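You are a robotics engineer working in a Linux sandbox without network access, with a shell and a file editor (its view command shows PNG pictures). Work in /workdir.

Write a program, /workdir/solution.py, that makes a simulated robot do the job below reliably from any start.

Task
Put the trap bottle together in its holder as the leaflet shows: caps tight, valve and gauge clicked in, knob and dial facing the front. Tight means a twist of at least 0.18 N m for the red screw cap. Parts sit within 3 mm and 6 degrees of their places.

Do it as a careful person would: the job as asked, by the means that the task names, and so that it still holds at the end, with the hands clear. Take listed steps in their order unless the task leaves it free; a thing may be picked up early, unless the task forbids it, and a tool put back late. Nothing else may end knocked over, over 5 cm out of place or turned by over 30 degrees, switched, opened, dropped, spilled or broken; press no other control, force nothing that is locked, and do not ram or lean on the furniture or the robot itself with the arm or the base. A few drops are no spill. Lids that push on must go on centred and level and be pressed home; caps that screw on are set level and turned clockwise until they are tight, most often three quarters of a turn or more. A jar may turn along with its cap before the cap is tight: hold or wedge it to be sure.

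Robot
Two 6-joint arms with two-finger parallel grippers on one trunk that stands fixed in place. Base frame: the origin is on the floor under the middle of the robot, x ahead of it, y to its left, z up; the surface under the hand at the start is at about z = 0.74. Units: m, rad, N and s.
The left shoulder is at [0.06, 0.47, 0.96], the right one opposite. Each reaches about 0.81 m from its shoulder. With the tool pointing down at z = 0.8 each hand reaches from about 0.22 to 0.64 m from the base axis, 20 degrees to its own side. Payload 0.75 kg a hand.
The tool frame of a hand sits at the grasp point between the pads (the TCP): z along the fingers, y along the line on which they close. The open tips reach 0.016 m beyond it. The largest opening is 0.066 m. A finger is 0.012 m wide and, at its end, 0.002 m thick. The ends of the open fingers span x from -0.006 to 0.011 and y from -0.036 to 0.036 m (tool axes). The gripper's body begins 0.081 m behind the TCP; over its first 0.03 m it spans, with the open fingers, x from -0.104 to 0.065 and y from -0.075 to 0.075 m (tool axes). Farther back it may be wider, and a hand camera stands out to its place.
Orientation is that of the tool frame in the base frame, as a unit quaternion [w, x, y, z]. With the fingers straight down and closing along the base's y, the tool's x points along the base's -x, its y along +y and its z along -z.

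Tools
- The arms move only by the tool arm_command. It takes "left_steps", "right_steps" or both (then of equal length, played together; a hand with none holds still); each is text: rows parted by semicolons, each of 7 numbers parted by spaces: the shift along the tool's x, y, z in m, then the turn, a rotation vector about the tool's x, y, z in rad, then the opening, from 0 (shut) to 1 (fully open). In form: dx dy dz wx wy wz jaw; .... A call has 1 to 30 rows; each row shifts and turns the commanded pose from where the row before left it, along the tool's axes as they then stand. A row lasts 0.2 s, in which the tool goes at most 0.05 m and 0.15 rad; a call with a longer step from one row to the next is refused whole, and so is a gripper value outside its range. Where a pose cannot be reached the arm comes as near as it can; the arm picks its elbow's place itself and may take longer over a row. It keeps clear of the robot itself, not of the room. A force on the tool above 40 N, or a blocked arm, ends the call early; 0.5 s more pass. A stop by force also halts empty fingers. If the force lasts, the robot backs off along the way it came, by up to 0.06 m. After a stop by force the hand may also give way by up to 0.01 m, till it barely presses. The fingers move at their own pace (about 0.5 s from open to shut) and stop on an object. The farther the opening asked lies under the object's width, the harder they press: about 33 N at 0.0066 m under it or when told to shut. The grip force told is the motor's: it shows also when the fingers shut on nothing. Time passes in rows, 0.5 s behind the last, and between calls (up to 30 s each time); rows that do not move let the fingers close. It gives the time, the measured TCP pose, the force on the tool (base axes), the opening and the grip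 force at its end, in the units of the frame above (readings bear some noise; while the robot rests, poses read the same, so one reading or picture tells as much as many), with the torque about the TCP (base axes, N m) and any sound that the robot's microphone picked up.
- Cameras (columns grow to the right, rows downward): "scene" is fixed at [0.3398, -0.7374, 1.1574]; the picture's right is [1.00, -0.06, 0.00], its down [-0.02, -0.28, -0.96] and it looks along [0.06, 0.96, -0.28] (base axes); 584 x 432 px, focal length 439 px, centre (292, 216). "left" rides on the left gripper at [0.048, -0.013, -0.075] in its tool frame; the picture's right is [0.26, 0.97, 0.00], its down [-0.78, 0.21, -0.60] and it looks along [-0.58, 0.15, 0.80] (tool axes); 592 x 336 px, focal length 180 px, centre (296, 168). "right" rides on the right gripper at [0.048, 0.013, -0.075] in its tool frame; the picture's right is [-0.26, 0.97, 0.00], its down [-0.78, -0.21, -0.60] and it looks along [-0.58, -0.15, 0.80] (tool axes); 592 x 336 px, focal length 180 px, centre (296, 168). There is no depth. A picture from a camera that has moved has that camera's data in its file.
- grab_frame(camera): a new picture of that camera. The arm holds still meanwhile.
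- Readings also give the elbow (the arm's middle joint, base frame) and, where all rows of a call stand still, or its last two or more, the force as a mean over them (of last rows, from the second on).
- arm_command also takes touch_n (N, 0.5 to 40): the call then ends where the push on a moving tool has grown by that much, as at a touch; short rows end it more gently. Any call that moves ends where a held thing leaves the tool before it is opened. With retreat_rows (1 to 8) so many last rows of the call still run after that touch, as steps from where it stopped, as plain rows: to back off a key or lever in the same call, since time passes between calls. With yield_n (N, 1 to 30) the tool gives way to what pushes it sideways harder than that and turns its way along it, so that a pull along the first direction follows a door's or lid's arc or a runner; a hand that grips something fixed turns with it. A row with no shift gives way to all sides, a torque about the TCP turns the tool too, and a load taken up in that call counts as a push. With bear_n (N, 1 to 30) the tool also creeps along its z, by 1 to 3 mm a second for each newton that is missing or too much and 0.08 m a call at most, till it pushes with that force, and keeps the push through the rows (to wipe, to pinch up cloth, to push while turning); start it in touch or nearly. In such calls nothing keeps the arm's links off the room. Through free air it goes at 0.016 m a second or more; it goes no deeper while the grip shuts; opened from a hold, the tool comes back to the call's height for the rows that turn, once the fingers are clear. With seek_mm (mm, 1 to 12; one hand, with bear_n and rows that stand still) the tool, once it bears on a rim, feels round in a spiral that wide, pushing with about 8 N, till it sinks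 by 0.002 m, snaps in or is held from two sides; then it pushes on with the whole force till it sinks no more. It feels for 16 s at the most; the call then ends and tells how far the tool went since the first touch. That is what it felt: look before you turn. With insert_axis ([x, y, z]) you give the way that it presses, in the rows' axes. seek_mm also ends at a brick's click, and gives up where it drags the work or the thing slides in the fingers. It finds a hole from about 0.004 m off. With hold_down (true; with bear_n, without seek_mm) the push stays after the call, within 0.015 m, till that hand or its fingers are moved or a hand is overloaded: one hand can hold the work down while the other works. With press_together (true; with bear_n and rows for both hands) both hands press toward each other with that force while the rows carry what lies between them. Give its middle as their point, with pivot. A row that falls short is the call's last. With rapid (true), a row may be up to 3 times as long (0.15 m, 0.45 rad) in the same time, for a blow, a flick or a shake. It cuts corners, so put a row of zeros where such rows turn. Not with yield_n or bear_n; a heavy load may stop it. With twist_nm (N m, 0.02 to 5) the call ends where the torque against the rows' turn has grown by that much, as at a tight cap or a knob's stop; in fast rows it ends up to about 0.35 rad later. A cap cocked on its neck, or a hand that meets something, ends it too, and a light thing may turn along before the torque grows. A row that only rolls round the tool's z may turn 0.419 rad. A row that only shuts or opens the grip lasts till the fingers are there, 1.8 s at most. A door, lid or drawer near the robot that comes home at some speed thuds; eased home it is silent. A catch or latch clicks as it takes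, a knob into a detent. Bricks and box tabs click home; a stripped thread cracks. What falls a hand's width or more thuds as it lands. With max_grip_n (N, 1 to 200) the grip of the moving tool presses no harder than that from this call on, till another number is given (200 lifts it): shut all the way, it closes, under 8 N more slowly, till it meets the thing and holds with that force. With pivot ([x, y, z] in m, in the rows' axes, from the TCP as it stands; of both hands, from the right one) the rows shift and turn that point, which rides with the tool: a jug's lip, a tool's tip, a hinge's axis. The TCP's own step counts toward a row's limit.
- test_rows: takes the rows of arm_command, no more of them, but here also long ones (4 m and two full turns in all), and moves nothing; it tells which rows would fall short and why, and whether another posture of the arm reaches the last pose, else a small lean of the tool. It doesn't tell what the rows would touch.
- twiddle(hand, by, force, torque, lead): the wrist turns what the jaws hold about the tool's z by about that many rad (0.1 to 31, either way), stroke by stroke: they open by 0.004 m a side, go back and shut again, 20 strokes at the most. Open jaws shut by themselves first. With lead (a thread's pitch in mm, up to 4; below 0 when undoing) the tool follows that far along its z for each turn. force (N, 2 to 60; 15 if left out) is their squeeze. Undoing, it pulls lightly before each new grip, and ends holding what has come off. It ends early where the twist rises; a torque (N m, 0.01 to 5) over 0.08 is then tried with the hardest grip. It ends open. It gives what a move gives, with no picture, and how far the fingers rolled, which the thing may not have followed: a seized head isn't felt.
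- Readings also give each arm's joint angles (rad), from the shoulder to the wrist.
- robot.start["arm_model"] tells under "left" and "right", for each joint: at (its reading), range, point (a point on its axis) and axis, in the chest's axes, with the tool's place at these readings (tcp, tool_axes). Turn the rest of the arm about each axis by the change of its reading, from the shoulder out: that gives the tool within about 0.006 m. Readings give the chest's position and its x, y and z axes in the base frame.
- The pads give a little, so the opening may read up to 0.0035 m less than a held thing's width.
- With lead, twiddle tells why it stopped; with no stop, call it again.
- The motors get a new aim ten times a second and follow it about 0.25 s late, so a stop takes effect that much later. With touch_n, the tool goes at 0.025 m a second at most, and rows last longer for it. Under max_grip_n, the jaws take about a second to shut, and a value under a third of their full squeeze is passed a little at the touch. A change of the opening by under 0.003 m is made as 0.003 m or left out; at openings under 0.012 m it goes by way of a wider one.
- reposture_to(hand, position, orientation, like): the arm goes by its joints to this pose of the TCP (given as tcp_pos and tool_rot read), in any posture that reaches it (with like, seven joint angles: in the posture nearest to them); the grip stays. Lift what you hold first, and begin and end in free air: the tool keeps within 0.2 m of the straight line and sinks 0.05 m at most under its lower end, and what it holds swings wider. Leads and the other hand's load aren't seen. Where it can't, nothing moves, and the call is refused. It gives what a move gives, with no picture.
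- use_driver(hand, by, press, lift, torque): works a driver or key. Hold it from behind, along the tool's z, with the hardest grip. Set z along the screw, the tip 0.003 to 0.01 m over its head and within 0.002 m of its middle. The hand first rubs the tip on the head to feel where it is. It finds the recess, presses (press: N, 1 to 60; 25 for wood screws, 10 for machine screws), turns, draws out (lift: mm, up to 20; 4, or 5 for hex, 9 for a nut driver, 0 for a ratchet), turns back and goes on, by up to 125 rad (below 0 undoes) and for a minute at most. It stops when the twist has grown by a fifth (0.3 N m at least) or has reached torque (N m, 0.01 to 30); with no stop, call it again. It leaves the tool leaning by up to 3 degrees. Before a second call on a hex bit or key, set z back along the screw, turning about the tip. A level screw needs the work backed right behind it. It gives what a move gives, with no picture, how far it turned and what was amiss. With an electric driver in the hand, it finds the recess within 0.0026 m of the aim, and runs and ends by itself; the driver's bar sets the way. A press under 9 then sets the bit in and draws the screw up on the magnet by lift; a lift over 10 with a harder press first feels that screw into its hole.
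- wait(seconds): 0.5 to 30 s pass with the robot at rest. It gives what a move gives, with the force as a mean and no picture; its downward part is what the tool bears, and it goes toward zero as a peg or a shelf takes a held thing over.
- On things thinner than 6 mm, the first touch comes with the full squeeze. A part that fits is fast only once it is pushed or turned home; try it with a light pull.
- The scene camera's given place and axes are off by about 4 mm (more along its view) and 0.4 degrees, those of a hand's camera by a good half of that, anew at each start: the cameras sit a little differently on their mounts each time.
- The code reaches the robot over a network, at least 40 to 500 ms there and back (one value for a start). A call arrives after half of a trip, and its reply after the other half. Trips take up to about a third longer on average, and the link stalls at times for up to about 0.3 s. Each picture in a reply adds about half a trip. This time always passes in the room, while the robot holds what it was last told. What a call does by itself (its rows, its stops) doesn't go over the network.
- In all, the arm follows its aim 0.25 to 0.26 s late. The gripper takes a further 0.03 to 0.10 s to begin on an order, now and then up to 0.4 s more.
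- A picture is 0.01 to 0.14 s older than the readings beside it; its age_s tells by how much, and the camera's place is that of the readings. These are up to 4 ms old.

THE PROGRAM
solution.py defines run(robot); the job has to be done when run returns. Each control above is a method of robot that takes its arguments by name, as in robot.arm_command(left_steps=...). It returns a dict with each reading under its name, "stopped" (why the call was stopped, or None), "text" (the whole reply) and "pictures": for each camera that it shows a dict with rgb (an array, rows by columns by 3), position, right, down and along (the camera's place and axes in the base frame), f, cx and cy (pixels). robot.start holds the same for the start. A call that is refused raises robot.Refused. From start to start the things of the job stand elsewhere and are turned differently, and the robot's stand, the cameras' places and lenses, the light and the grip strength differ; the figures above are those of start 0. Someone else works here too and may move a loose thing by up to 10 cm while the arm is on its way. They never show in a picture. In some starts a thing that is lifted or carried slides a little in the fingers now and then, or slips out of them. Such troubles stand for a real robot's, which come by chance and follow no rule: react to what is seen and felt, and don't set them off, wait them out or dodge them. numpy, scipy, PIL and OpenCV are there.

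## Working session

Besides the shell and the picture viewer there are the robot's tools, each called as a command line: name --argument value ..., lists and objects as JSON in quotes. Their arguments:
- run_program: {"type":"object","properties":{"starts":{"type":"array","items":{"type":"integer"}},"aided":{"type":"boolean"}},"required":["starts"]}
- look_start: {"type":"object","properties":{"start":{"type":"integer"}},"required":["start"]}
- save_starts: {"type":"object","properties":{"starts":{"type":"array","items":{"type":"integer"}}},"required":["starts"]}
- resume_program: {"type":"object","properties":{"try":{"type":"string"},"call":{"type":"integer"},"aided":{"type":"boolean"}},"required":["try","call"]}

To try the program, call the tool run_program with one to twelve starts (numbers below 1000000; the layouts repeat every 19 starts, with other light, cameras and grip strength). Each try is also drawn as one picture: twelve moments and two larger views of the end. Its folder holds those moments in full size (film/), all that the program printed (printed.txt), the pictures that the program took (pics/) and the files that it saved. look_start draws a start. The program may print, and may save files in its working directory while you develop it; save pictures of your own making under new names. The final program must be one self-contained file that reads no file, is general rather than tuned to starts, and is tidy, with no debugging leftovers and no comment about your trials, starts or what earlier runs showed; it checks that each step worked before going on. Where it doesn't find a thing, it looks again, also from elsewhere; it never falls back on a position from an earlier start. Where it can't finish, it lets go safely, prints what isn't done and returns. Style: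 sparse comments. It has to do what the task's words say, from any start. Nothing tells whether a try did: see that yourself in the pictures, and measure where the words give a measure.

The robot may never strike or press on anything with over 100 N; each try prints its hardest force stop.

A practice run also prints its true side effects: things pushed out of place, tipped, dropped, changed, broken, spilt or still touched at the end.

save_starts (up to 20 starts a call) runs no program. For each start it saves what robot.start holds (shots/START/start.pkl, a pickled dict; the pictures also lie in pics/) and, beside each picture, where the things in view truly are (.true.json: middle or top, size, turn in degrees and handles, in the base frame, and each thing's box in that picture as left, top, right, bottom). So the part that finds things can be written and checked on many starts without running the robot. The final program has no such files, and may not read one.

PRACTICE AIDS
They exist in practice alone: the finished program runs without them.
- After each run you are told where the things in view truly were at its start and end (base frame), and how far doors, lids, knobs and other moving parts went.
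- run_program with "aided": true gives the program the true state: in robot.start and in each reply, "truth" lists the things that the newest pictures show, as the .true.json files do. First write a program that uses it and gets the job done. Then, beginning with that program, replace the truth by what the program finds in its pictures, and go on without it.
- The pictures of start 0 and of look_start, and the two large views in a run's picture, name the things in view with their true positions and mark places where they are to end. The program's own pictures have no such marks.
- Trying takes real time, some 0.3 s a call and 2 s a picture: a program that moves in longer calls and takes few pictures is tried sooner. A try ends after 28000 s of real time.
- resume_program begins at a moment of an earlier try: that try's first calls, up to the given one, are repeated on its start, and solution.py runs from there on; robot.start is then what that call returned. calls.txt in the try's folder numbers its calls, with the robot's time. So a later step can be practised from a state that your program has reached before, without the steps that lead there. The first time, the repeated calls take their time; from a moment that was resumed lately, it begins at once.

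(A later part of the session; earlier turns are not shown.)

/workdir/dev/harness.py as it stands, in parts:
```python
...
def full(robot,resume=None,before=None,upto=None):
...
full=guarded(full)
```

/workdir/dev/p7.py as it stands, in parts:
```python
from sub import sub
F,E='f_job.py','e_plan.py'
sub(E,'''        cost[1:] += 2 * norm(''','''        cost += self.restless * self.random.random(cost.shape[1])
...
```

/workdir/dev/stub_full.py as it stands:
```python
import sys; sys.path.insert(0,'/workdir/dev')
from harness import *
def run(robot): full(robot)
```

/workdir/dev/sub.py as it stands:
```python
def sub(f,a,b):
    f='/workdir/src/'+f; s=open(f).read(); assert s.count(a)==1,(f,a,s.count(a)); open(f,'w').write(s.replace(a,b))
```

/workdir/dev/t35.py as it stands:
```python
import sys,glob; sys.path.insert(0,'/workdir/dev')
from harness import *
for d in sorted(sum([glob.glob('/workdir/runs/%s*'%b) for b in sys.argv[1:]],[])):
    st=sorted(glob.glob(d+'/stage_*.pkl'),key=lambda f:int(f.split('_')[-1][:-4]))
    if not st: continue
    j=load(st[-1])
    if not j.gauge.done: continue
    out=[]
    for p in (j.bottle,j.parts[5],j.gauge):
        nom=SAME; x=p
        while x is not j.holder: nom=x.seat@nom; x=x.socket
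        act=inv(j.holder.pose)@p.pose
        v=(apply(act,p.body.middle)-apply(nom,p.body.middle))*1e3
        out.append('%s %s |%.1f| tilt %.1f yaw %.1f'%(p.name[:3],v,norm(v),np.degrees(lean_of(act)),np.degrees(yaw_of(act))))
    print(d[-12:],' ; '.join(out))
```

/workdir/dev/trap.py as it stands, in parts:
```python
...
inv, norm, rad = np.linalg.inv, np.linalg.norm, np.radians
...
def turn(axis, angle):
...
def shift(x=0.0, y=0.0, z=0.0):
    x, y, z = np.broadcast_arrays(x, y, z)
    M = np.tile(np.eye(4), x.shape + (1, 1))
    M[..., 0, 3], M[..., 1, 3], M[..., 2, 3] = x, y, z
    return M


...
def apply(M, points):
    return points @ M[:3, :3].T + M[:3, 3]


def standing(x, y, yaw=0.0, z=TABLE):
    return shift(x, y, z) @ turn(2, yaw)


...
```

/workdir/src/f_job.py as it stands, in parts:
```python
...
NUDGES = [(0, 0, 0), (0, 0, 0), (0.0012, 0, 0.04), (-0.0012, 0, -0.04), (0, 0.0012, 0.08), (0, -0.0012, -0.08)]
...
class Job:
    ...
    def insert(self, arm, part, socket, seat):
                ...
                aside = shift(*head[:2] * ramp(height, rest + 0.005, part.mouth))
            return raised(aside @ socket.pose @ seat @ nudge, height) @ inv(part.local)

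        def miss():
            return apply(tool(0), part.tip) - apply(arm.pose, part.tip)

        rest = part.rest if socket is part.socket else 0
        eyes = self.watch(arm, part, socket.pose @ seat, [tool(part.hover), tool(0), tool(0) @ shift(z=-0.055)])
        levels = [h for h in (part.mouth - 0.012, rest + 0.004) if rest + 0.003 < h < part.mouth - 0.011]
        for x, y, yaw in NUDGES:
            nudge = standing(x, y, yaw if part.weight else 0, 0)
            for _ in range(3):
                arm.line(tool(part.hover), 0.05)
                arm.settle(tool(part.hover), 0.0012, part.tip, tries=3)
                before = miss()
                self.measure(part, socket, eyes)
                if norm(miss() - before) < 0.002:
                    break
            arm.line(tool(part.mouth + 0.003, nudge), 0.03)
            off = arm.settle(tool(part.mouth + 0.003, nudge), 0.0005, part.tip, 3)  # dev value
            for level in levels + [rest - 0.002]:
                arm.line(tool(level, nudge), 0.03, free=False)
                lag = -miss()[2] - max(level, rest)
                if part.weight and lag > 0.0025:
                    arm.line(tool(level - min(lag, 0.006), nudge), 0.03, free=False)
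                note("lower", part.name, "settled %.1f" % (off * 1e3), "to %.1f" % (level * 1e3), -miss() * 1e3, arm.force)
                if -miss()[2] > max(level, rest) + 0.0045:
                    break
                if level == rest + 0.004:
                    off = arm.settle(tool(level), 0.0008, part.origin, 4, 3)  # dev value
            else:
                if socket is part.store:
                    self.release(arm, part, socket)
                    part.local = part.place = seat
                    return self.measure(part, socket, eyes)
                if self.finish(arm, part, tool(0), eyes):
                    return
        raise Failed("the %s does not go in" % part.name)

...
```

resume_program --try "036_start139" --call 442 --aided true

```text
start 139: the program ran to its end; ended at 985 s after 139 calls; force stops 0; side effects: none; picture: runs/040_start139/film.png
truly, at the start (base frame, m): three-neck bottle middle [0.443, -0.209, 0.81], turned 14.0 degrees; long dip tube middle [0.54, 0.234, 0.833], turned -79.0 degrees; short outlet tube middle [0.55, 0.183, 0.876], turned -79.0 degrees; red screw cap middle [0.296, 0.21, 0.749], turned -158.0 degrees; red screw cap middle [0.382, 0.181, 0.749], turned -62.0 degrees; vent valve middle [0.361, 0.004, 0.782], turned -92.0 degrees; vacuum gauge middle [0.367, -0.061, 0.789], turned -92.0 degrees; yellow vial middle [0.46, 0.765, 0.774], turned -90.0 degrees; fitting block middle [0.368, -0.031, 0.753], turned -92.0 degrees; blue vial middle [0.512, 0.765, 0.774], turned -90.0 degrees; red vial middle [0.564, 0.765, 0.774], turned -90.0 degrees; vial block middle [0.538, 0.765, 0.749], turned -90.0 degrees; tap block middle [0.538, 0.7, 0.749], turned -90.0 degrees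; cartridge block middle [0.538, 0.635, 0.749], turned -90.0 degrees; valve part block middle [0.448, 0.95, 0.749], turned -90.0 degrees; green vial middle [0.616, 0.765, 0.774], turned -90.0 degrees
truly, at the end (base frame, m): three-neck bottle middle [0.47, 0.041, 0.816], turned -92.0 degrees; long dip tube middle [0.484, 0.078, 0.847], turned -62.0 degrees; short outlet tube middle [0.482, 0.004, 0.89], turned -63.0 degrees; red screw cap middle [0.484, 0.078, 0.883], turned -105.0 degrees; red screw cap middle [0.482, 0.004, 0.883], turned 175.0 degrees; vent valve middle [0.475, 0.041, 0.88], turned -92.0 degrees; vacuum gauge middle [0.484, 0.041, 0.937], turned -85.0 degrees; orange lead middle [0.359, -0.542, 0.743]; orange lead middle [0.359, -0.447, 0.743]; orange plug middle [0.451, -0.566, 0.746], turned 90.0 degrees; orange plug middle [0.451, -0.519, 0.746], turned 90.0 degrees; orange plug middle [0.451, -0.471, 0.746], turned 90.0 degrees; orange plug middle [0.451, -0.424, 0.746], turned 90.0 degrees; orange lead middle [0.359, -0.352, 0.743]; orange plug middle [0.451, -0.376, 0.746], turned 90.0 degrees; yellow vial middle [0.46, 0.765, 0.774], turned -90.0 degrees
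521 914s TROUBLE the gauge does not go in
done gauge 130
```

```bash
cd /workdir; grep "lower\|straight\|press\|truth" runs/040_start139/log.txt | cut -c1-160 | tail -14; python dev/t35.py 040
```

```text
         truth gauge: d[ 6.8 -1.1 -0.3] yaw -91/-89 tilt 2.7/4
         truth gauge: d[ 6.3 -1.3  0.4] yaw -91/-88 tilt 2.6/4
         truth gauge: d[ 6.8 -1.1  0.5] yaw -90/-88 tilt 3.9/4 | valve: d[ 6.2 -0.6  0.3] yaw -92/-92 tilt 2.4/2
   542 941s lower gauge settled 1.0 to -1.0 [ 1.6 -4.3 11. ] [-0.2  1.8 11.7]
         truth gauge: d[ 6.6 -1.4 -0.2] yaw -91/-88 tilt 1.9/3 | valve: d[ 6.4 -1.1  0.3] yaw -90/-92 tilt 2.5/3
   548 946s lower gauge settled 0.3 to -1.0 [ 0.2 -3.3  9.1] [-1.1  2.1  9.5]
         truth gauge: d[ 6.5 -1.4 -0.4] yaw -90/-86 tilt 3.3/5 | valve: d[ 6.5 -0.9  0.3] yaw -90/-92 tilt 2.5/2
   560 957s lower gauge settled 0.5 to -1.0 [-0.7 -0.7  1.4] [ 0.3 -0.2  4.2]
   561 958s press 6 sunk 0.2 [-1.1 -0.1  1.2] [-1.   0.8  7.1]
   562 960s press 11 sunk 0.5 [-1.1  0.1  0.9] [-2.3  1.7 11.5]
   563 961s press 16 sunk 1.3 [-1.2  0.3  0.1] [-2.3  3.1 15.5]
   564 962s straighten [ 3.9 -1.8  0.9] [ 1.4 -1.9  3.9]
   567 965s straightened [-0.4  0.8  1.2] [-5.   4.  -1.5]
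         truth gauge: d[ 6.6 -1.6 -0.4] yaw -86/-85 tilt 1.5/1 | valve: d[ 7.  -0.9  0.5] yaw -91/-92 tilt 1.3/1
040_start139 bot [-1.6 -2.2 -0. ] |2.7| tilt 0.0 yaw -1.3 ; val [-1.9 -1.1  1.7] |2.8| tilt 1.2 yaw -1.6 ; gau [-2.2 -0.4  1.4] |2.7| tilt 1.4 yaw 4.0
```

```bash
cd /workdir; python - <<'E'
import sys; sys.path.insert(0,'dev')
from sub import sub
sub('f_job.py','''if rest + 0.003 < h < part.mouth - 0.011]
        for x, y, yaw in NUDGES:
            nudge = standing(x, y, yaw if part.weight else 0, 0)
''','''if rest + 0.003 < h < part.mouth - 0.005]
        drift = np.zeros(2)
        for x, y, yaw in NUDGES:
            nudge = shift(*[x, y] - drift) @ turn(2, yaw if part.weight else 0)
''')
sub('f_job.py','''                if -miss()[2] > max(level, rest) + 0.0045:
                    break
                if level == rest + 0.004:
''','''                if -miss()[2] > max(level, rest) + 0.0045:
                    landed = apply(inv(socket.pose @ seat), apply(arm.pose, part.tip))[:2]
                    drift = np.clip((drift + landed - nudge[:2, 3]) / 2, -0.0012, 0.0012) * (not part.weight)
                    break
                if level == rest + 0.004 < part.mouth - 0.011:
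''')
E
python dev/build.py
cat > solution.py <<'E'
import sys; sys.path.insert(0,'/workdir/dev')
from harness import *
import harness
def run(robot):
    fin=Job.finish; count=[0]
    def finish(s,arm,part,pose,eyes):
        count[0]+=1
        if count[0]<8: return False
        return fin(s,arm,part,pose,eyes)
    Job.finish=finish
    full(robot,'/workdir/runs/036_start139/stage_442.pkl')
E
```

```text
(no output)
```

resume_program --try "036_start139" --call 442 --aided true

```text
start 139: the program ran to its end; ended at 1058 s after 215 calls; force stops 0; side effects: none; picture: runs/041_start139/film.png
truly, at the start (base frame, m): three-neck bottle middle [0.443, -0.209, 0.81], turned 14.0 degrees; long dip tube middle [0.54, 0.234, 0.833], turned -79.0 degrees; short outlet tube middle [0.55, 0.183, 0.876], turned -79.0 degrees; red screw cap middle [0.296, 0.21, 0.749], turned -158.0 degrees; red screw cap middle [0.382, 0.181, 0.749], turned -62.0 degrees; vent valve middle [0.361, 0.004, 0.782], turned -92.0 degrees; vacuum gauge middle [0.367, -0.061, 0.789], turned -92.0 degrees; yellow vial middle [0.46, 0.765, 0.774], turned -90.0 degrees; fitting block middle [0.368, -0.031, 0.753], turned -92.0 degrees; blue vial middle [0.512, 0.765, 0.774], turned -90.0 degrees; red vial middle [0.564, 0.765, 0.774], turned -90.0 degrees; vial block middle [0.538, 0.765, 0.749], turned -90.0 degrees; tap block middle [0.538, 0.7, 0.749], turned -90.0 degrees; cartridge block middle [0.538, 0.635, 0.749], turned -90.0 degrees; valve part block middle [0.448, 0.95, 0.749], turned -90.0 degrees; green vial middle [0.616, 0.765, 0.774], turned -90.0 degrees
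truly, at the end (base frame, m): three-neck bottle middle [0.47, 0.04, 0.816], turned -92.0 degrees; long dip tube middle [0.485, 0.077, 0.847], turned -62.0 degrees; short outlet tube middle [0.482, 0.003, 0.89], turned -64.0 degrees; red screw cap middle [0.485, 0.076, 0.883], turned -105.0 degrees; red screw cap middle [0.482, 0.002, 0.883], turned 174.0 degrees; vent valve middle [0.476, 0.039, 0.88], turned -91.0 degrees; vacuum gauge middle [0.483, 0.039, 0.936], turned -93.0 degrees; orange lead middle [0.359, -0.542, 0.743]; orange lead middle [0.359, -0.447, 0.743]; orange plug middle [0.451, -0.566, 0.746], turned 90.0 degrees; orange plug middle [0.451, -0.519, 0.746], turned 90.0 degrees; orange plug middle [0.451, -0.471, 0.746], turned 90.0 degrees; orange plug middle [0.451, -0.424, 0.746], turned 90.0 degrees; orange lead middle [0.359, -0.352, 0.743]; orange plug middle [0.451, -0.376, 0.746], turned 90.0 degrees; yellow vial middle [0.46, 0.765, 0.774], turned -90.0 degrees
524 916s TROUBLE the gauge does not go in
done gauge 206
```

```bash
cd /workdir; grep "lower\|straight\|press\|TROUB" runs/041_start139/log.txt | cut -c1-160 | tail -44; grep truth runs/041_start139/log.txt | tail -3;  python dev/t35.py 041
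```

```text
   461 861s lower gauge settled 0.9 to 5.0 [ 1.1 -0.2 11.1] [ 0.3  1.  10.7]
   469 868s lower gauge settled 0.4 to 5.0 [-0.8 -0.8  8.9] [0.5 0.7 6. ]
   470 869s lower gauge settled 0.4 to -1.0 [-0.8 -0.   1.7] [ 0.7 -0.7  2.2]
   483 881s lower gauge settled 1.2 to 5.0 [-2.5  0.2  4.3] [1.1 0.  1.1]
   484 882s lower gauge settled 1.2 to -1.0 [-2.2 -0.7  1.4] [1.9 0.1 5.7]
   498 894s lower gauge settled 0.3 to 5.0 [ 2.4 -1.9 10.7] [-0.4  0.6  4.6]
   510 904s lower gauge settled 0.5 to 5.0 [-1.  -0.2  5.8] [ 0.5  0.  -0.1]
   511 905s lower gauge settled 0.5 to -1.0 [-0.9 -0.4  1.4] [1.5 0.  6. ]
   524 916s lower gauge settled 0.3 to 5.0 [ 0.3  1.7 11. ] [1.7 0.9 8.9]
   524 916s TROUBLE the gauge does not go in
   540 938s lower gauge settled 0.4 to 5.0 [-0.3 -0.6  9.1] [1.3 1.3 6.2]
   541 939s lower gauge settled 0.4 to -1.0 [ 0.3 -1.3  3.5] [ 0.6 -0.2  1.2]
   552 949s lower gauge settled 0.5 to 5.0 [ 1.6 -2.8 11. ] [1.5 0.6 5.8]
   565 960s lower gauge settled 0.5 to 5.0 [-2.3  0.7  6.1] [0.8 0.6 0.6]
   566 962s lower gauge settled 0.5 to -1.0 [-1.4  0.9  1.6] [ 0.3 -0.2  2.8]
   572 967s lower gauge settled 0.4 to 5.0 [ 1.5 -0.2 10.9] [0.6 0.5 4.8]
   583 977s lower gauge settled 0.4 to 5.0 [-0.6 -0.7  9.8] [-4.6  3.   4.9]
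   591 983s lower gauge settled 0.4 to 5.0 [-1.3  0.9  1.5] [ 5.5 -3.5  1.4]
   592 984s lower gauge settled 0.4 to -1.0 [-1.   0.9  1.6] [-3.1  1.4  0.4]
   592 984s TROUBLE the gauge does not go in
   606 1004s lower gauge settled 0.4 to 5.0 [-0.6 -1.9  8.6] [1.  1.7 7.4]
   607 1005s lower gauge settled 0.4 to -1.0 [-1.1 -1.   0.6] [1.2 0.5 8.8]
   623 1019s lower gauge settled 0.7 to 5.0 [ 0.2 -1.5 10.8] [0.6 2.1 5.2]
   637 1031s lower gauge settled 0.2 to 5.0 [-2.5  0.7  4.7] [ 0.6 -0.5  0.9]
   638 1032s lower gauge settled 0.2 to -1.0 [-1.8  0.5  1.6] [-2.7  1.4  3.7]
   639 1033s press 6 sunk 0.2 [-1.6  0.5  1.4] [-4.5  2.9  6.7]
   640 1034s press 11 sunk 0.5 [-1.5  0.1  1. ] [-3.2  2.4 11.8]
   641 1036s press 16 sunk 1.4 [-1.4  0.2  0.2] [ 0.   0.  17.5]
   642 1037s straighten [ 3.2 -4.   0.9] [0.2 1.3 2.4]
   643 1038s straightened [-0.3 -0.8  0.7] [ 6.3 -6.4 -1. ]
         truth gauge: d[ 6.  -1.   0.8] yaw -90/-91 tilt 1.9/2 | valve: d[ 5.7 -1.9  0.2] yaw -89/-92 tilt 2.9/3
         truth gauge: d[ 6.8 -1.1  0.1] yaw -89/-90 tilt 3.1/4 | valve: d[ 5.8 -1.4  0.3] yaw -91/-92 tilt 3.0/3
         truth gauge: d[ 7.  -1.   0.7] yaw -93/-93 tilt 1.2/1 | valve: d[ 5.9 -0.6  0.3] yaw -91/-91 tilt 1.0/1
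041_start139 bot [-1.8 -0.7 -0. ] |1.9| tilt 0.0 yaw -2.7 ; val [-2.1  0.6  1.4] |2.6| tilt 0.9 yaw -0.8 ; gau [-1.8  1.   1.3] |2.4| tilt 1.1 yaw -2.7
```

```bash
cd /workdir; cp dev/stub_full.py solution.py
```

```text
(no output)
```

run_program --starts '[149,150,151,152,153,154,155,156,157,158,159,160]' --aided true

```text
start 149: the program ran to its end; ended at 749 s after 501 calls; force stops 0; side effects: none; picture: runs/042_start149/film.png
truly, at the start (base frame, m): three-neck bottle middle [0.514, -0.165, 0.81], turned -27.0 degrees; long dip tube middle [0.519, 0.249, 0.833], turned -106.0 degrees; short outlet tube middle [0.504, 0.199, 0.876], turned -106.0 degrees; red screw cap middle [0.343, 0.281, 0.749], turned -84.0 degrees; red screw cap middle [0.322, 0.097, 0.749], turned 100.0 degrees; vent valve middle [0.303, -0.078, 0.782], turned -74.0 degrees; vacuum gauge middle [0.329, -0.138, 0.789], turned -74.0 degrees; fitting block middle [0.32, -0.109, 0.753], turned -74.0 degrees; tube stand middle [0.512, 0.224, 0.806], turned -106.0 degrees; orange lead middle [0.359, -0.352, 0.743]; orange plug middle [0.451, -0.329, 0.746], turned 90.0 degrees
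truly, at the end (base frame, m): three-neck bottle middle [0.468, 0.039, 0.816], turned -94.0 degrees; long dip tube middle [0.484, 0.076, 0.847], turned -78.0 degrees; short outlet tube middle [0.479, 0.002, 0.89], turned -81.0 degrees; red screw cap middle [0.484, 0.075, 0.883], turned -59.0 degrees; red screw cap middle [0.479, 0.002, 0.883], turned 26.0 degrees; vent valve middle [0.473, 0.038, 0.88], turned -89.0 degrees; vacuum gauge middle [0.481, 0.038, 0.936], turned -89.0 degrees; orange lead middle [0.359, -0.542, 0.743]; orange lead middle [0.359, -0.447, 0.743]; orange plug middle [0.451, -0.566, 0.746], turned 90.0 degrees; orange plug middle [0.451, -0.519, 0.746], turned 90.0 degrees; orange plug middle [0.451, -0.471, 0.746], turned 90.0 degrees; orange plug middle [0.451, -0.424, 0.746], turned 90.0 degrees; orange lead middle [0.359, -0.352, 0.743]; orange plug middle [0.451, -0.376, 0.746], turned 90.0 degrees; yellow vial middle [0.46, 0.765, 0.774], turned -90.0 degrees
done bottle 87
done long tube 53
done short tube 45
done left cap 95
done right cap 100
done valve 41
done gauge 33

start 150: the program ran to its end; ended at 878 s after 503 calls; force stops 0; side effects: none; picture: runs/042_start150/film.png
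truly, at the start (base frame, m): three-neck bottle middle [0.467, -0.207, 0.81], turned 2.0 degrees; long dip tube middle [0.564, 0.26, 0.833], turned -65.0 degrees; short outlet tube middle [0.586, 0.213, 0.876], turned -65.0 degrees; red screw cap middle [0.424, 0.28, 0.749], turned 26.0 degrees; red screw cap middle [0.363, 0.206, 0.749], turned -39.0 degrees; vent valve middle [0.352, -0.011, 0.782], turned -120.0 degrees; vacuum gauge middle [0.326, -0.072, 0.789], turned -120.0 degrees; fitting block middle [0.341, -0.046, 0.753], turned -120.0 degrees; tube stand middle [0.575, 0.236, 0.806], turned -65.0 degrees; orange lead middle [0.359, -0.352, 0.743]; orange plug middle [0.451, -0.329, 0.746], turned 90.0 degrees; orange plug middle [0.451, -0.376, 0.746], turned 90.0 degrees; leaflet middle [0.669, -0.06, 0.873], turned -89.0 degrees; orange plug middle [0.451, -0.424, 0.746], turned 90.0 degrees; orange lead middle [0.359, -0.447, 0.743]; orange plug middle [0.451, -0.471, 0.746], turned 90.0 degrees
truly, at the end (base frame, m): three-neck bottle middle [0.468, 0.04, 0.816], turned -94.0 degrees; long dip tube middle [0.484, 0.076, 0.847], turned -79.0 degrees; short outlet tube middle [0.479, 0.002, 0.89], turned -64.0 degrees; red screw cap middle [0.484, 0.076, 0.883], turned 70.0 degrees; red screw cap middle [0.479, 0.002, 0.883], turned -178.0 degrees; vent valve middle [0.474, 0.039, 0.88], turned -91.0 degrees; vacuum gauge middle [0.481, 0.039, 0.936], turned -89.0 degrees; orange lead middle [0.359, -0.542, 0.743]; orange lead middle [0.359, -0.447, 0.743]; orange plug middle [0.451, -0.566, 0.746], turned 90.0 degrees; orange plug middle [0.451, -0.519, 0.746], turned 90.0 degrees; orange plug middle [0.451, -0.471, 0.746], turned 90.0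 degrees; orange plug middle [0.451, -0.424, 0.746], turned 90.0 degrees; orange lead middle [0.359, -0.352, 0.743]; orange plug middle [0.451, -0.376, 0.746], turned 90.0 degrees; yellow vial middle [0.46, 0.765, 0.774], turned -90.0 degrees
done bottle 58
done long tube 42
done short tube 40
done left cap 109
done right cap 102
done valve 46
done gauge 59

start 151: the program ran to its end; ended at 780 s after 512 calls; force stops 0; side effects: none; picture: runs/042_start151/film.png
truly, at the start (base frame, m): three-neck bottle middle [0.53, -0.148, 0.81], turned 169.0 degrees; long dip tube middle [0.584, 0.271, 0.833], turned -122.0 degrees; short outlet tube middle [0.557, 0.227, 0.876], turned -122.0 degrees; red screw cap middle [0.471, 0.241, 0.749], turned 23.0 degrees; red screw cap middle [0.335, -0.006, 0.749], turned 21.0 degrees; vent valve middle [0.324, -0.09, 0.782], turned -111.0 degrees; vacuum gauge middle [0.308, -0.153, 0.789], turned -111.0 degrees; fitting block middle [0.319, -0.125, 0.753], turned -111.0 degrees; yellow vial middle [0.46, 0.765, 0.774], turned -90.0 degrees; blue vial middle [0.512, 0.765, 0.774], turned -90.0 degrees; tap block middle [0.538, 0.7, 0.749], turned -90.0 degrees; red vial middle [0.564, 0.765, 0.774], turned -90.0 degrees; vial block middle [0.538, 0.765, 0.749], turned -90.0 degrees; cartridge block middle [0.538, 0.635, 0.749], turned -90.0 degrees; orange lead middle [0.359, -0.352, 0.743]; orange plug middle [0.451, -0.329, 0.746], turned 90.0 degrees
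truly, at the end (base frame, m): three-neck bottle middle [0.469, 0.041, 0.816], turned -93.0 degrees; long dip tube middle [0.485, 0.077, 0.847], turned -80.0 degrees; short outlet tube middle [0.481, 0.003, 0.89], turned -93.0 degrees; red screw cap middle [0.485, 0.077, 0.884], turned 88.0 degrees; red screw cap middle [0.481, 0.003, 0.883], turned -119.0 degrees; vent valve middle [0.475, 0.04, 0.88], turned -91.0 degrees; vacuum gauge middle [0.482, 0.04, 0.936], turned -89.0 degrees; orange lead middle [0.359, -0.542, 0.743]; orange lead middle [0.359, -0.447, 0.743]; orange plug middle [0.451, -0.566, 0.746], turned 90.0 degrees; orange plug middle [0.451, -0.519, 0.746], turned 90.0 degrees; orange plug middle [0.451, -0.471, 0.746], turned 90.0 degrees; orange plug middle [0.451, -0.424, 0.746], turned 90.0 degrees; yellow vial middle [0.46, 0.765, 0.774], turned -90.0 degrees; orange lead middle [0.359, -0.352, 0.743]; cartridge block middle [0.538, 0.635, 0.749], turned -90.0 degrees
49 93s TROUBLE the right arm was stopped: stopped in row 10 (right hand): the held thing left the tool; the commanded pose is now 
done bottle 74
done long tube 55
done short tube 46
done left cap 103
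done right cap 89
done valve 41
done gauge 56

start 152: the program ran to its end; ended at 973 s after 498 calls; force stops 0; side effects: none; picture: runs/042_start152/film.png
truly, at the start (base frame, m): three-neck bottle middle [0.486, -0.144, 0.81], turned 141.0 degrees; long dip tube middle [0.581, 0.229, 0.833], turned -95.0 degrees; short outlet tube middle [0.577, 0.177, 0.876], turned -95.0 degrees; red screw cap middle [0.328, 0.199, 0.749], turned -49.0 degrees; red screw cap middle [0.393, 0.218, 0.749], turned -49.0 degrees; vent valve middle [0.305, -0.025, 0.782], turned -97.0 degrees; vacuum gauge middle [0.305, -0.091, 0.789], turned -97.0 degrees; fitting block middle [0.309, -0.061, 0.753], turned -97.0 degrees; orange lead middle [0.359, -0.302, 0.743]; yellow vial middle [0.46, 0.815, 0.774], turned -90.0 degrees; orange plug middle [0.451, -0.279, 0.746], turned 90.0 degrees; blue vial middle [0.512, 0.815, 0.774], turned -90.0 degrees; tap block middle [0.538, 0.75, 0.749], turned -90.0 degrees; orange lead middle [0.359, -0.397, 0.743]; cartridge block middle [0.538, 0.685, 0.749], turned -90.0 degrees; red vial middle [0.564, 0.815, 0.774], turned -90.0 degrees
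truly, at the end (base frame, m): three-neck bottle middle [0.469, 0.09, 0.816], turned -94.0 degrees; long dip tube middle [0.484, 0.126, 0.847], turned -93.0 degrees; short outlet tube middle [0.48, 0.052, 0.89], turned -94.0 degrees; red screw cap middle [0.48, 0.052, 0.883], turned -41.0 degrees; red screw cap middle [0.484, 0.126, 0.883], turned 140.0 degrees; vent valve middle [0.474, 0.089, 0.88], turned -92.0 degrees; vacuum gauge middle [0.482, 0.089, 0.936], turned -86.0 degrees; orange lead middle [0.359, -0.492, 0.743]; orange plug middle [0.451, -0.516, 0.746], turned 90.0 degrees; orange plug middle [0.451, -0.469, 0.746], turned 90.0 degrees; orange lead middle [0.359, -0.397, 0.743]; orange plug middle [0.451, -0.421, 0.746], turned 90.0 degrees; orange plug middle [0.451, -0.374, 0.746], turned 90.0 degrees; cartridge block middle [0.538, 0.685, 0.749], turned -90.0 degrees; orange lead middle [0.359, -0.302, 0.743]; orange plug middle [0.451, -0.326, 0.746], turned 90.0 degrees
done bottle 62
done long tube 44
done short tube 43
done left cap 105
done right cap 97
done valve 43
done gauge 57

start 153: the program ran to its end; ended at 994 s after 547 calls; force stops 0; side effects: none; picture: runs/042_start153/film.png
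truly, at the start (base frame, m): three-neck bottle middle [0.486, -0.099, 0.81], turned 137.0 degrees; long dip tube middle [0.504, 0.303, 0.833], turned -58.0 degrees; short outlet tube middle [0.532, 0.259, 0.876], turned -58.0 degrees; red screw cap middle [0.395, 0.331, 0.749], turned -144.0 degrees; red screw cap middle [0.407, 0.212, 0.749], turned 112.0 degrees; vent valve middle [0.304, 0.017, 0.782], turned -86.0 degrees; vacuum gauge middle [0.316, -0.047, 0.789], turned -86.0 degrees; fitting block middle [0.314, -0.017, 0.753], turned -86.0 degrees; tube stand middle [0.518, 0.281, 0.806], turned -58.0 degrees; orange plug middle [0.451, -0.279, 0.746], turned 90.0 degrees; orange lead middle [0.359, -0.302, 0.743]; orange plug middle [0.451, -0.326, 0.746], turned 90.0 degrees; orange plug middle [0.451, -0.374, 0.746], turned 90.0 degrees; orange lead middle [0.359, -0.397, 0.743]; leaflet middle [0.726, -0.006, 0.873], turned -89.0 degrees; orange plug middle [0.451, -0.421, 0.746], turned 90.0 degrees
truly, at the end (base frame, m): three-neck bottle middle [0.47, 0.09, 0.816], turned -94.0 degrees; long dip tube middle [0.485, 0.126, 0.847], turned -48.0 degrees; short outlet tube middle [0.481, 0.052, 0.89], turned -49.0 degrees; red screw cap middle [0.485, 0.126, 0.883], turned 32.0 degrees; red screw cap middle [0.481, 0.052, 0.883], turned -131.0 degrees; vent valve middle [0.475, 0.089, 0.88], turned -91.0 degrees; vacuum gauge middle [0.483, 0.088, 0.936], turned -90.0 degrees; orange lead middle [0.359, -0.492, 0.743]; orange plug middle [0.451, -0.516, 0.746], turned 90.0 degrees; orange plug middle [0.451, -0.469, 0.746], turned 90.0 degrees; orange lead middle [0.359, -0.397, 0.743]; orange plug middle [0.451, -0.421, 0.746], turned 90.0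 degrees; orange plug middle [0.451, -0.374, 0.746], turned 90.0 degrees; orange lead middle [0.359, -0.302, 0.743]; cartridge block middle [0.538, 0.685, 0.749], turned -90.0 degrees; orange plug middle [0.451, -0.326, 0.746], turned 90.0 degrees
done bottle 70
done long tube 41
done short tube 40
done left cap 102
done right cap 126
done valve 38
done gauge 83

start 154: the program ran to its end; ended at 797 s after 516 calls; force stops 0; side effects: none; picture: runs/042_start154/film.png
truly, at the start (base frame, m): three-neck bottle middle [0.599, -0.196, 0.81], turned 170.0 degrees; long dip tube middle [0.516, 0.19, 0.833], turned -85.0 degrees; short outlet tube middle [0.521, 0.139, 0.876], turned -85.0 degrees; red screw cap middle [0.404, 0.186, 0.749], turned -126.0 degrees; red screw cap middle [0.36, 0.005, 0.749], turned -18.0 degrees; vent valve middle [0.337, -0.096, 0.782], turned -87.0 degrees; vacuum gauge middle [0.348, -0.161, 0.789], turned -87.0 degrees; yellow vial middle [0.51, 0.715, 0.774], turned -90.0 degrees; fitting block middle [0.347, -0.131, 0.753], turned -87.0 degrees; blue vial middle [0.562, 0.715, 0.774], turned -90.0 degrees; vial block middle [0.588, 0.715, 0.749], turned -90.0 degrees; tap block middle [0.588, 0.65, 0.749], turned -90.0 degrees; red vial middle [0.614, 0.715, 0.774], turned -90.0 degrees; cartridge block middle [0.588, 0.585, 0.749], turned -90.0 degrees; valve part block middle [0.498, 0.9, 0.749], turned -90.0 degrees; green vial middle [0.666, 0.715, 0.774], turned -90.0 degrees
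truly, at the end (base frame, m): three-neck bottle middle [0.518, -0.011, 0.816], turned -93.0 degrees; long dip tube middle [0.533, 0.026, 0.847], turned -48.0 degrees; orange lead middle [0.409, -0.592, 0.743]; orange lead middle [0.409, -0.497, 0.743]; orange lead middle [0.409, -0.402, 0.743]; orange plug middle [0.501, -0.569, 0.746], turned 90.0 degrees; orange plug middle [0.501, -0.521, 0.746], turned 90.0 degrees; orange plug middle [0.501, -0.616, 0.746], turned 90.0 degrees; yellow vial middle [0.51, 0.715, 0.774], turned -90.0 degrees; orange plug middle [0.501, -0.474, 0.746], turned 90.0 degrees; orange plug middle [0.501, -0.426, 0.746], turned 90.0 degrees; blue vial middle [0.562, 0.715, 0.774], turned -90.0 degrees; cartridge block middle [0.588, 0.585, 0.749], turned -90.0 degrees; orange plug middle [0.501, -0.379, 0.746], turned 90.0 degrees; tap block middle [0.588, 0.65, 0.749], turned -90.0 degrees; vial block middle [0.588, 0.715, 0.749], turned -90.0 degrees
done bottle 44
done long tube 96
done short tube 38
done left cap 111
done right cap 90
done valve 45

start 155: the program ran to its end; ended at 991 s after 734 calls; force stops 0; side effects: none; picture: runs/042_start155/film.png
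truly, at the start (base frame, m): three-neck bottle middle [0.504, -0.19, 0.81], turned 75.0 degrees; long dip tube middle [0.568, 0.136, 0.833], turned -67.0 degrees; short outlet tube middle [0.588, 0.088, 0.876], turned -67.0 degrees; red screw cap middle [0.477, 0.236, 0.749], turned 33.0 degrees; red screw cap middle [0.374, 0.08, 0.749], turned -108.0 degrees; vent valve middle [0.31, -0.123, 0.782], turned -91.0 degrees; vacuum gauge middle [0.316, -0.188, 0.789], turned -91.0 degrees; tube stand middle [0.578, 0.112, 0.806], turned -67.0 degrees; fitting block middle [0.317, -0.158, 0.753], turned -91.0 degrees; orange lead middle [0.359, -0.352, 0.743]; orange plug middle [0.451, -0.329, 0.746], turned 90.0 degrees; orange plug middle [0.451, -0.376, 0.746], turned 90.0 degrees
truly, at the end (base frame, m): three-neck bottle middle [0.468, 0.039, 0.816], turned -93.0 degrees; long dip tube middle [0.483, 0.076, 0.847], turned -93.0 degrees; short outlet tube middle [0.479, 0.002, 0.89], turned -82.0 degrees; red screw cap middle [0.483, 0.076, 0.883], turned 60.0 degrees; red screw cap middle [0.479, 0.002, 0.883], turned 95.0 degrees; vent valve middle [0.473, 0.039, 0.88], turned -90.0 degrees; vacuum gauge middle [0.481, 0.039, 0.936], turned -91.0 degrees; orange lead middle [0.359, -0.542, 0.743]; orange lead middle [0.359, -0.447, 0.743]; orange plug middle [0.451, -0.566, 0.746], turned 90.0 degrees; orange plug middle [0.451, -0.519, 0.746], turned 90.0 degrees; orange plug middle [0.451, -0.471, 0.746], turned 90.0 degrees; orange plug middle [0.451, -0.424, 0.746], turned 90.0 degrees; orange lead middle [0.359, -0.352, 0.743]; yellow vial middle [0.46, 0.765, 0.774], turned -90.0 degrees; orange plug middle [0.451, -0.376, 0.746], turned 90.0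 degrees
done bottle 206
done long tube 41
done short tube 36
done left cap 105
done right cap 123
done valve 47
done gauge 129

start 156: the program ran to its end; ended at 864 s after 504 calls; force stops 0; side effects: none; picture: runs/042_start156/film.png
truly, at the start (base frame, m): three-neck bottle middle [0.586, -0.018, 0.81], turned 53.0 degrees; long dip tube middle [0.633, 0.322, 0.833], turned -114.0 degrees; short outlet tube middle [0.611, 0.275, 0.876], turned -114.0 degrees; red screw cap middle [0.436, 0.422, 0.749], turned -99.0 degrees; red screw cap middle [0.467, 0.324, 0.749], turned -103.0 degrees; vent valve middle [0.376, 0.096, 0.782], turned -106.0 degrees; vacuum gauge middle [0.366, 0.031, 0.789], turned -106.0 degrees; fitting block middle [0.374, 0.06, 0.753], turned -106.0 degrees; orange lead middle [0.409, -0.202, 0.743]; orange plug middle [0.501, -0.179, 0.746], turned 90.0 degrees; tube stand middle [0.622, 0.299, 0.806], turned -114.0 degrees; orange plug middle [0.501, -0.226, 0.746], turned 90.0 degrees; orange lead middle [0.409, -0.297, 0.743]; orange plug middle [0.501, -0.274, 0.746], turned 90.0 degrees
truly, at the end (base frame, m): three-neck bottle middle [0.518, 0.19, 0.816], turned -93.0 degrees; long dip tube middle [0.534, 0.226, 0.847], turned -60.0 degrees; short outlet tube middle [0.529, 0.152, 0.89], turned -96.0 degrees; red screw cap middle [0.534, 0.226, 0.883], turned -54.0 degrees; red screw cap middle [0.529, 0.152, 0.883], turned -61.0 degrees; vent valve middle [0.524, 0.189, 0.88], turned -93.0 degrees; vacuum gauge middle [0.532, 0.189, 0.936], turned -91.0 degrees; orange lead middle [0.409, -0.392, 0.743]; orange plug middle [0.501, -0.416, 0.746], turned 90.0 degrees; orange plug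 middle [0.501, -0.369, 0.746], turned 90.0 degrees; orange lead middle [0.409, -0.297, 0.743]; orange plug middle [0.501, -0.321, 0.746], turned 90.0 degrees; new diaphragm middle [0.437, -0.86, 0.758], turned -90.0 degrees; orange plug middle [0.501, -0.274, 0.746], turned 90.0 degrees
done bottle 60
done long tube 47
done short tube 34
done left cap 96
done right cap 103
done valve 60

start 157: the program ran to its end; ended at 775 s after 498 calls; force stops 0; side effects: none; picture: runs/042_start157/film.png
truly, at the start (base frame, m): three-neck bottle middle [0.484, -0.227, 0.81], turned -2.0 degrees; long dip tube middle [0.571, 0.114, 0.833], turned -78.0 degrees; short outlet tube middle [0.582, 0.064, 0.876], turned -78.0 degrees; red screw cap middle [0.452, 0.202, 0.749], turned 38.0 degrees; red screw cap middle [0.349, 0.12, 0.749], turned -97.0 degrees; vent valve middle [0.291, -0.027, 0.782], turned -85.0 degrees; vacuum gauge middle [0.304, -0.091, 0.789], turned -85.0 degrees; fitting block middle [0.302, -0.061, 0.753], turned -85.0 degrees; tube stand middle [0.577, 0.089, 0.806], turned -78.0 degrees; orange lead middle [0.359, -0.352, 0.743]; orange plug middle [0.451, -0.329, 0.746], turned 90.0 degrees
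truly, at the end (base frame, m): three-neck bottle middle [0.469, 0.039, 0.816], turned -93.0 degrees; long dip tube middle [0.484, 0.076, 0.847], turned -93.0 degrees; short outlet tube middle [0.481, 0.002, 0.89], turned -93.0 degrees; red screw cap middle [0.485, 0.076, 0.883], turned -116.0 degrees; red screw cap middle [0.481, 0.002, 0.883], turned -7.0 degrees; vent valve middle [0.475, 0.039, 0.879], turned -91.0 degrees; vacuum gauge middle [0.483, 0.039, 0.936], turned -91.0 degrees; orange lead middle [0.359, -0.542, 0.743]; orange lead middle [0.359, -0.447, 0.743]; orange plug middle [0.451, -0.566, 0.746], turned 90.0 degrees; orange plug middle [0.451, -0.519, 0.746], turned 90.0 degrees; orange plug middle [0.451, -0.471, 0.746], turned 90.0 degrees; orange plug middle [0.451, -0.424, 0.746], turned 90.0 degrees; orange lead middle [0.359, -0.352, 0.743]; orange plug middle [0.451, -0.376, 0.746], turned 90.0 degrees; yellow vial middle [0.46, 0.765, 0.774], turned -90.0 degrees
done bottle 58
done long tube 47
done short tube 43
done left cap 97
done right cap 117
done valve 43
done gauge 46

start 158: the program ran to its end; ended at 930 s after 518 calls; force stops 0; side effects: none; picture: runs/042_start158/film.png
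truly, at the start (base frame, m): three-neck bottle middle [0.443, -0.209, 0.81], turned 14.0 degrees; long dip tube middle [0.54, 0.234, 0.833], turned -79.0 degrees; short outlet tube middle [0.55, 0.183, 0.876], turned -79.0 degrees; red screw cap middle [0.296, 0.21, 0.749], turned -158.0 degrees; red screw cap middle [0.382, 0.181, 0.749], turned -62.0 degrees; vent valve middle [0.361, 0.004, 0.782], turned -92.0 degrees; vacuum gauge middle [0.367, -0.061, 0.789], turned -92.0 degrees; yellow vial middle [0.46, 0.765, 0.774], turned -90.0 degrees; blue vial middle [0.512, 0.765, 0.774], turned -90.0 degrees; fitting block middle [0.368, -0.031, 0.753], turned -92.0 degrees; red vial middle [0.564, 0.765, 0.774], turned -90.0 degrees; vial block middle [0.538, 0.765, 0.749], turned -90.0 degrees; tap block middle [0.538, 0.7, 0.749], turned -90.0 degrees; cartridge block middle [0.538, 0.635, 0.749], turned -90.0 degrees; valve part block middle [0.448, 0.95, 0.749], turned -90.0 degrees; green vial middle [0.616, 0.765, 0.774], turned -90.0 degrees
truly, at the end (base frame, m): three-neck bottle middle [0.468, 0.042, 0.816], turned -91.0 degrees; long dip tube middle [0.482, 0.078, 0.847], turned -62.0 degrees; short outlet tube middle [0.481, 0.005, 0.89], turned -61.0 degrees; red screw cap middle [0.482, 0.078, 0.883], turned 47.0 degrees; red screw cap middle [0.481, 0.004, 0.883], turned -5.0 degrees; vent valve middle [0.473, 0.041, 0.88], turned -91.0 degrees; vacuum gauge middle [0.481, 0.041, 0.936], turned -90.0 degrees; orange lead middle [0.359, -0.542, 0.743]; orange lead middle [0.359, -0.447, 0.743]; orange plug middle [0.451, -0.566, 0.746], turned 90.0 degrees; orange plug middle [0.451, -0.519, 0.746], turned 90.0 degrees; orange plug middle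 [0.451, -0.471, 0.746], turned 90.0 degrees; orange plug middle [0.451, -0.424, 0.746], turned 90.0 degrees; orange lead middle [0.359, -0.352, 0.743]; orange plug middle [0.451, -0.376, 0.746], turned 90.0 degrees; yellow vial middle [0.46, 0.765, 0.774], turned -90.0 degrees
done bottle 69
done long tube 50
done short tube 45
done left cap 111
done right cap 109
done valve 39
done gauge 47

start 159: the program ran to its end; ended at 1021 s after 525 calls; force stops 0; side effects: none; picture: runs/042_start159/film.png
truly, at the start (base frame, m): three-neck bottle middle [0.444, -0.173, 0.81], turned 2.0 degrees; long dip tube middle [0.597, 0.236, 0.833], turned -103.0 degrees; short outlet tube middle [0.585, 0.185, 0.876], turned -103.0 degrees; red screw cap middle [0.325, 0.256, 0.749], turned -63.0 degrees; red screw cap middle [0.347, 0.109, 0.749], turned -165.0 degrees; vent valve middle [0.312, -0.119, 0.782], turned -102.0 degrees; vacuum gauge middle [0.306, -0.184, 0.789], turned -102.0 degrees; fitting block middle [0.312, -0.155, 0.753], turned -102.0 degrees; yellow vial middle [0.46, 0.765, 0.774], turned -90.0 degrees; blue vial middle [0.512, 0.765, 0.774], turned -90.0 degrees; tap block middle [0.538, 0.7, 0.749], turned -90.0 degrees; red vial middle [0.564, 0.765, 0.774], turned -90.0 degrees; vial block middle [0.538, 0.765, 0.749], turned -90.0 degrees; cartridge block middle [0.538, 0.635, 0.749], turned -90.0 degrees; orange lead middle [0.359, -0.352, 0.743]; orange plug middle [0.451, -0.329, 0.746], turned 90.0 degrees
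truly, at the end (base frame, m): three-neck bottle middle [0.467, 0.041, 0.816], turned -92.0 degrees; long dip tube middle [0.482, 0.077, 0.847], turned -48.0 degrees; short outlet tube middle [0.479, 0.003, 0.89], turned -92.0 degrees; red screw cap middle [0.482, 0.077, 0.883], turned 165.0 degrees; red screw cap middle [0.479, 0.003, 0.883], turned 58.0 degrees; vent valve middle [0.472, 0.041, 0.88], turned -92.0 degrees; vacuum gauge middle [0.48, 0.041, 0.936], turned -91.0 degrees; orange lead middle [0.359, -0.542, 0.743]; orange lead middle [0.359, -0.447, 0.743]; orange plug middle [0.451, -0.566, 0.746], turned 90.0 degrees; orange plug middle [0.451, -0.519, 0.746], turned 90.0 degrees; orange plug middle [0.451, -0.471, 0.746], turned 90.0 degrees; orange plug middle [0.451, -0.424, 0.746], turned 90.0 degrees; orange lead middle [0.359, -0.352, 0.743]; cartridge block middle [0.538, 0.635, 0.749], turned -90.0 degrees; yellow vial middle [0.46, 0.765, 0.774], turned -90.0 degrees
done bottle 62
done long tube 70
done short tube 43
done left cap 90
done right cap 108
done valve 60
done gauge 45

start 160: the program ran to its end; ended at 890 s after 552 calls; force stops 0; side effects: none; picture: runs/042_start160/film.png
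truly, at the start (base frame, m): three-neck bottle middle [0.492, -0.156, 0.81], turned 124.0 degrees; long dip tube middle [0.514, 0.255, 0.833], turned -63.0 degrees; short outlet tube middle [0.538, 0.209, 0.876], turned -63.0 degrees; red screw cap middle [0.403, 0.237, 0.749], turned -87.0 degrees; red screw cap middle [0.341, -0.012, 0.749], turned -113.0 degrees; vent valve middle [0.34, -0.143, 0.782], turned -103.0 degrees; vacuum gauge middle [0.334, -0.208, 0.789], turned -103.0 degrees; fitting block middle [0.34, -0.179, 0.753], turned -103.0 degrees; orange lead middle [0.359, -0.352, 0.743]; orange plug middle [0.451, -0.329, 0.746], turned 90.0 degrees; tube stand middle [0.526, 0.232, 0.806], turned -63.0 degrees; orange plug middle [0.451, -0.376, 0.746], turned 90.0 degrees; orange plug middle [0.451, -0.424, 0.746], turned 90.0 degrees; orange lead middle [0.359, -0.447, 0.743]; orange plug middle [0.451, -0.471, 0.746], turned 90.0 degrees; orange plug middle [0.451, -0.519, 0.746], turned 90.0 degrees
truly, at the end (base frame, m): three-neck bottle middle [0.467, 0.04, 0.816], turned -91.0 degrees; long dip tube middle [0.481, 0.077, 0.847], turned -45.0 degrees; short outlet tube middle [0.48, 0.003, 0.89], turned -33.0 degrees; red screw cap middle [0.481, 0.077, 0.883], turned -39.0 degrees; red screw cap middle [0.48, 0.003, 0.883], turned 19.0 degrees; vent valve middle [0.472, 0.04, 0.88], turned -92.0 degrees; vacuum gauge middle [0.48, 0.04, 0.936], turned -92.0 degrees; orange lead middle [0.359, -0.542, 0.743]; orange lead middle [0.359, -0.447, 0.743]; orange plug middle [0.451, -0.566, 0.746], turned 90.0 degrees; orange plug middle [0.451, -0.519, 0.746], turned 90.0 degrees; orange plug middle [0.451, -0.471, 0.746], turned 90.0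 degrees; orange plug middle [0.451, -0.424, 0.746], turned 90.0 degrees; orange lead middle [0.359, -0.352, 0.743]; orange plug middle [0.451, -0.376, 0.746], turned 90.0 degrees; yellow vial middle [0.46, 0.765, 0.774], turned -90.0 degrees
done bottle 48
done long tube 50
done short tube 44
done left cap 106
done right cap 110
405 667s TROUBLE the left arm was stopped: stopped in row 5 (left hand): the held thing left the tool; the commanded pose is now t
done valve 86
done gauge 61
```

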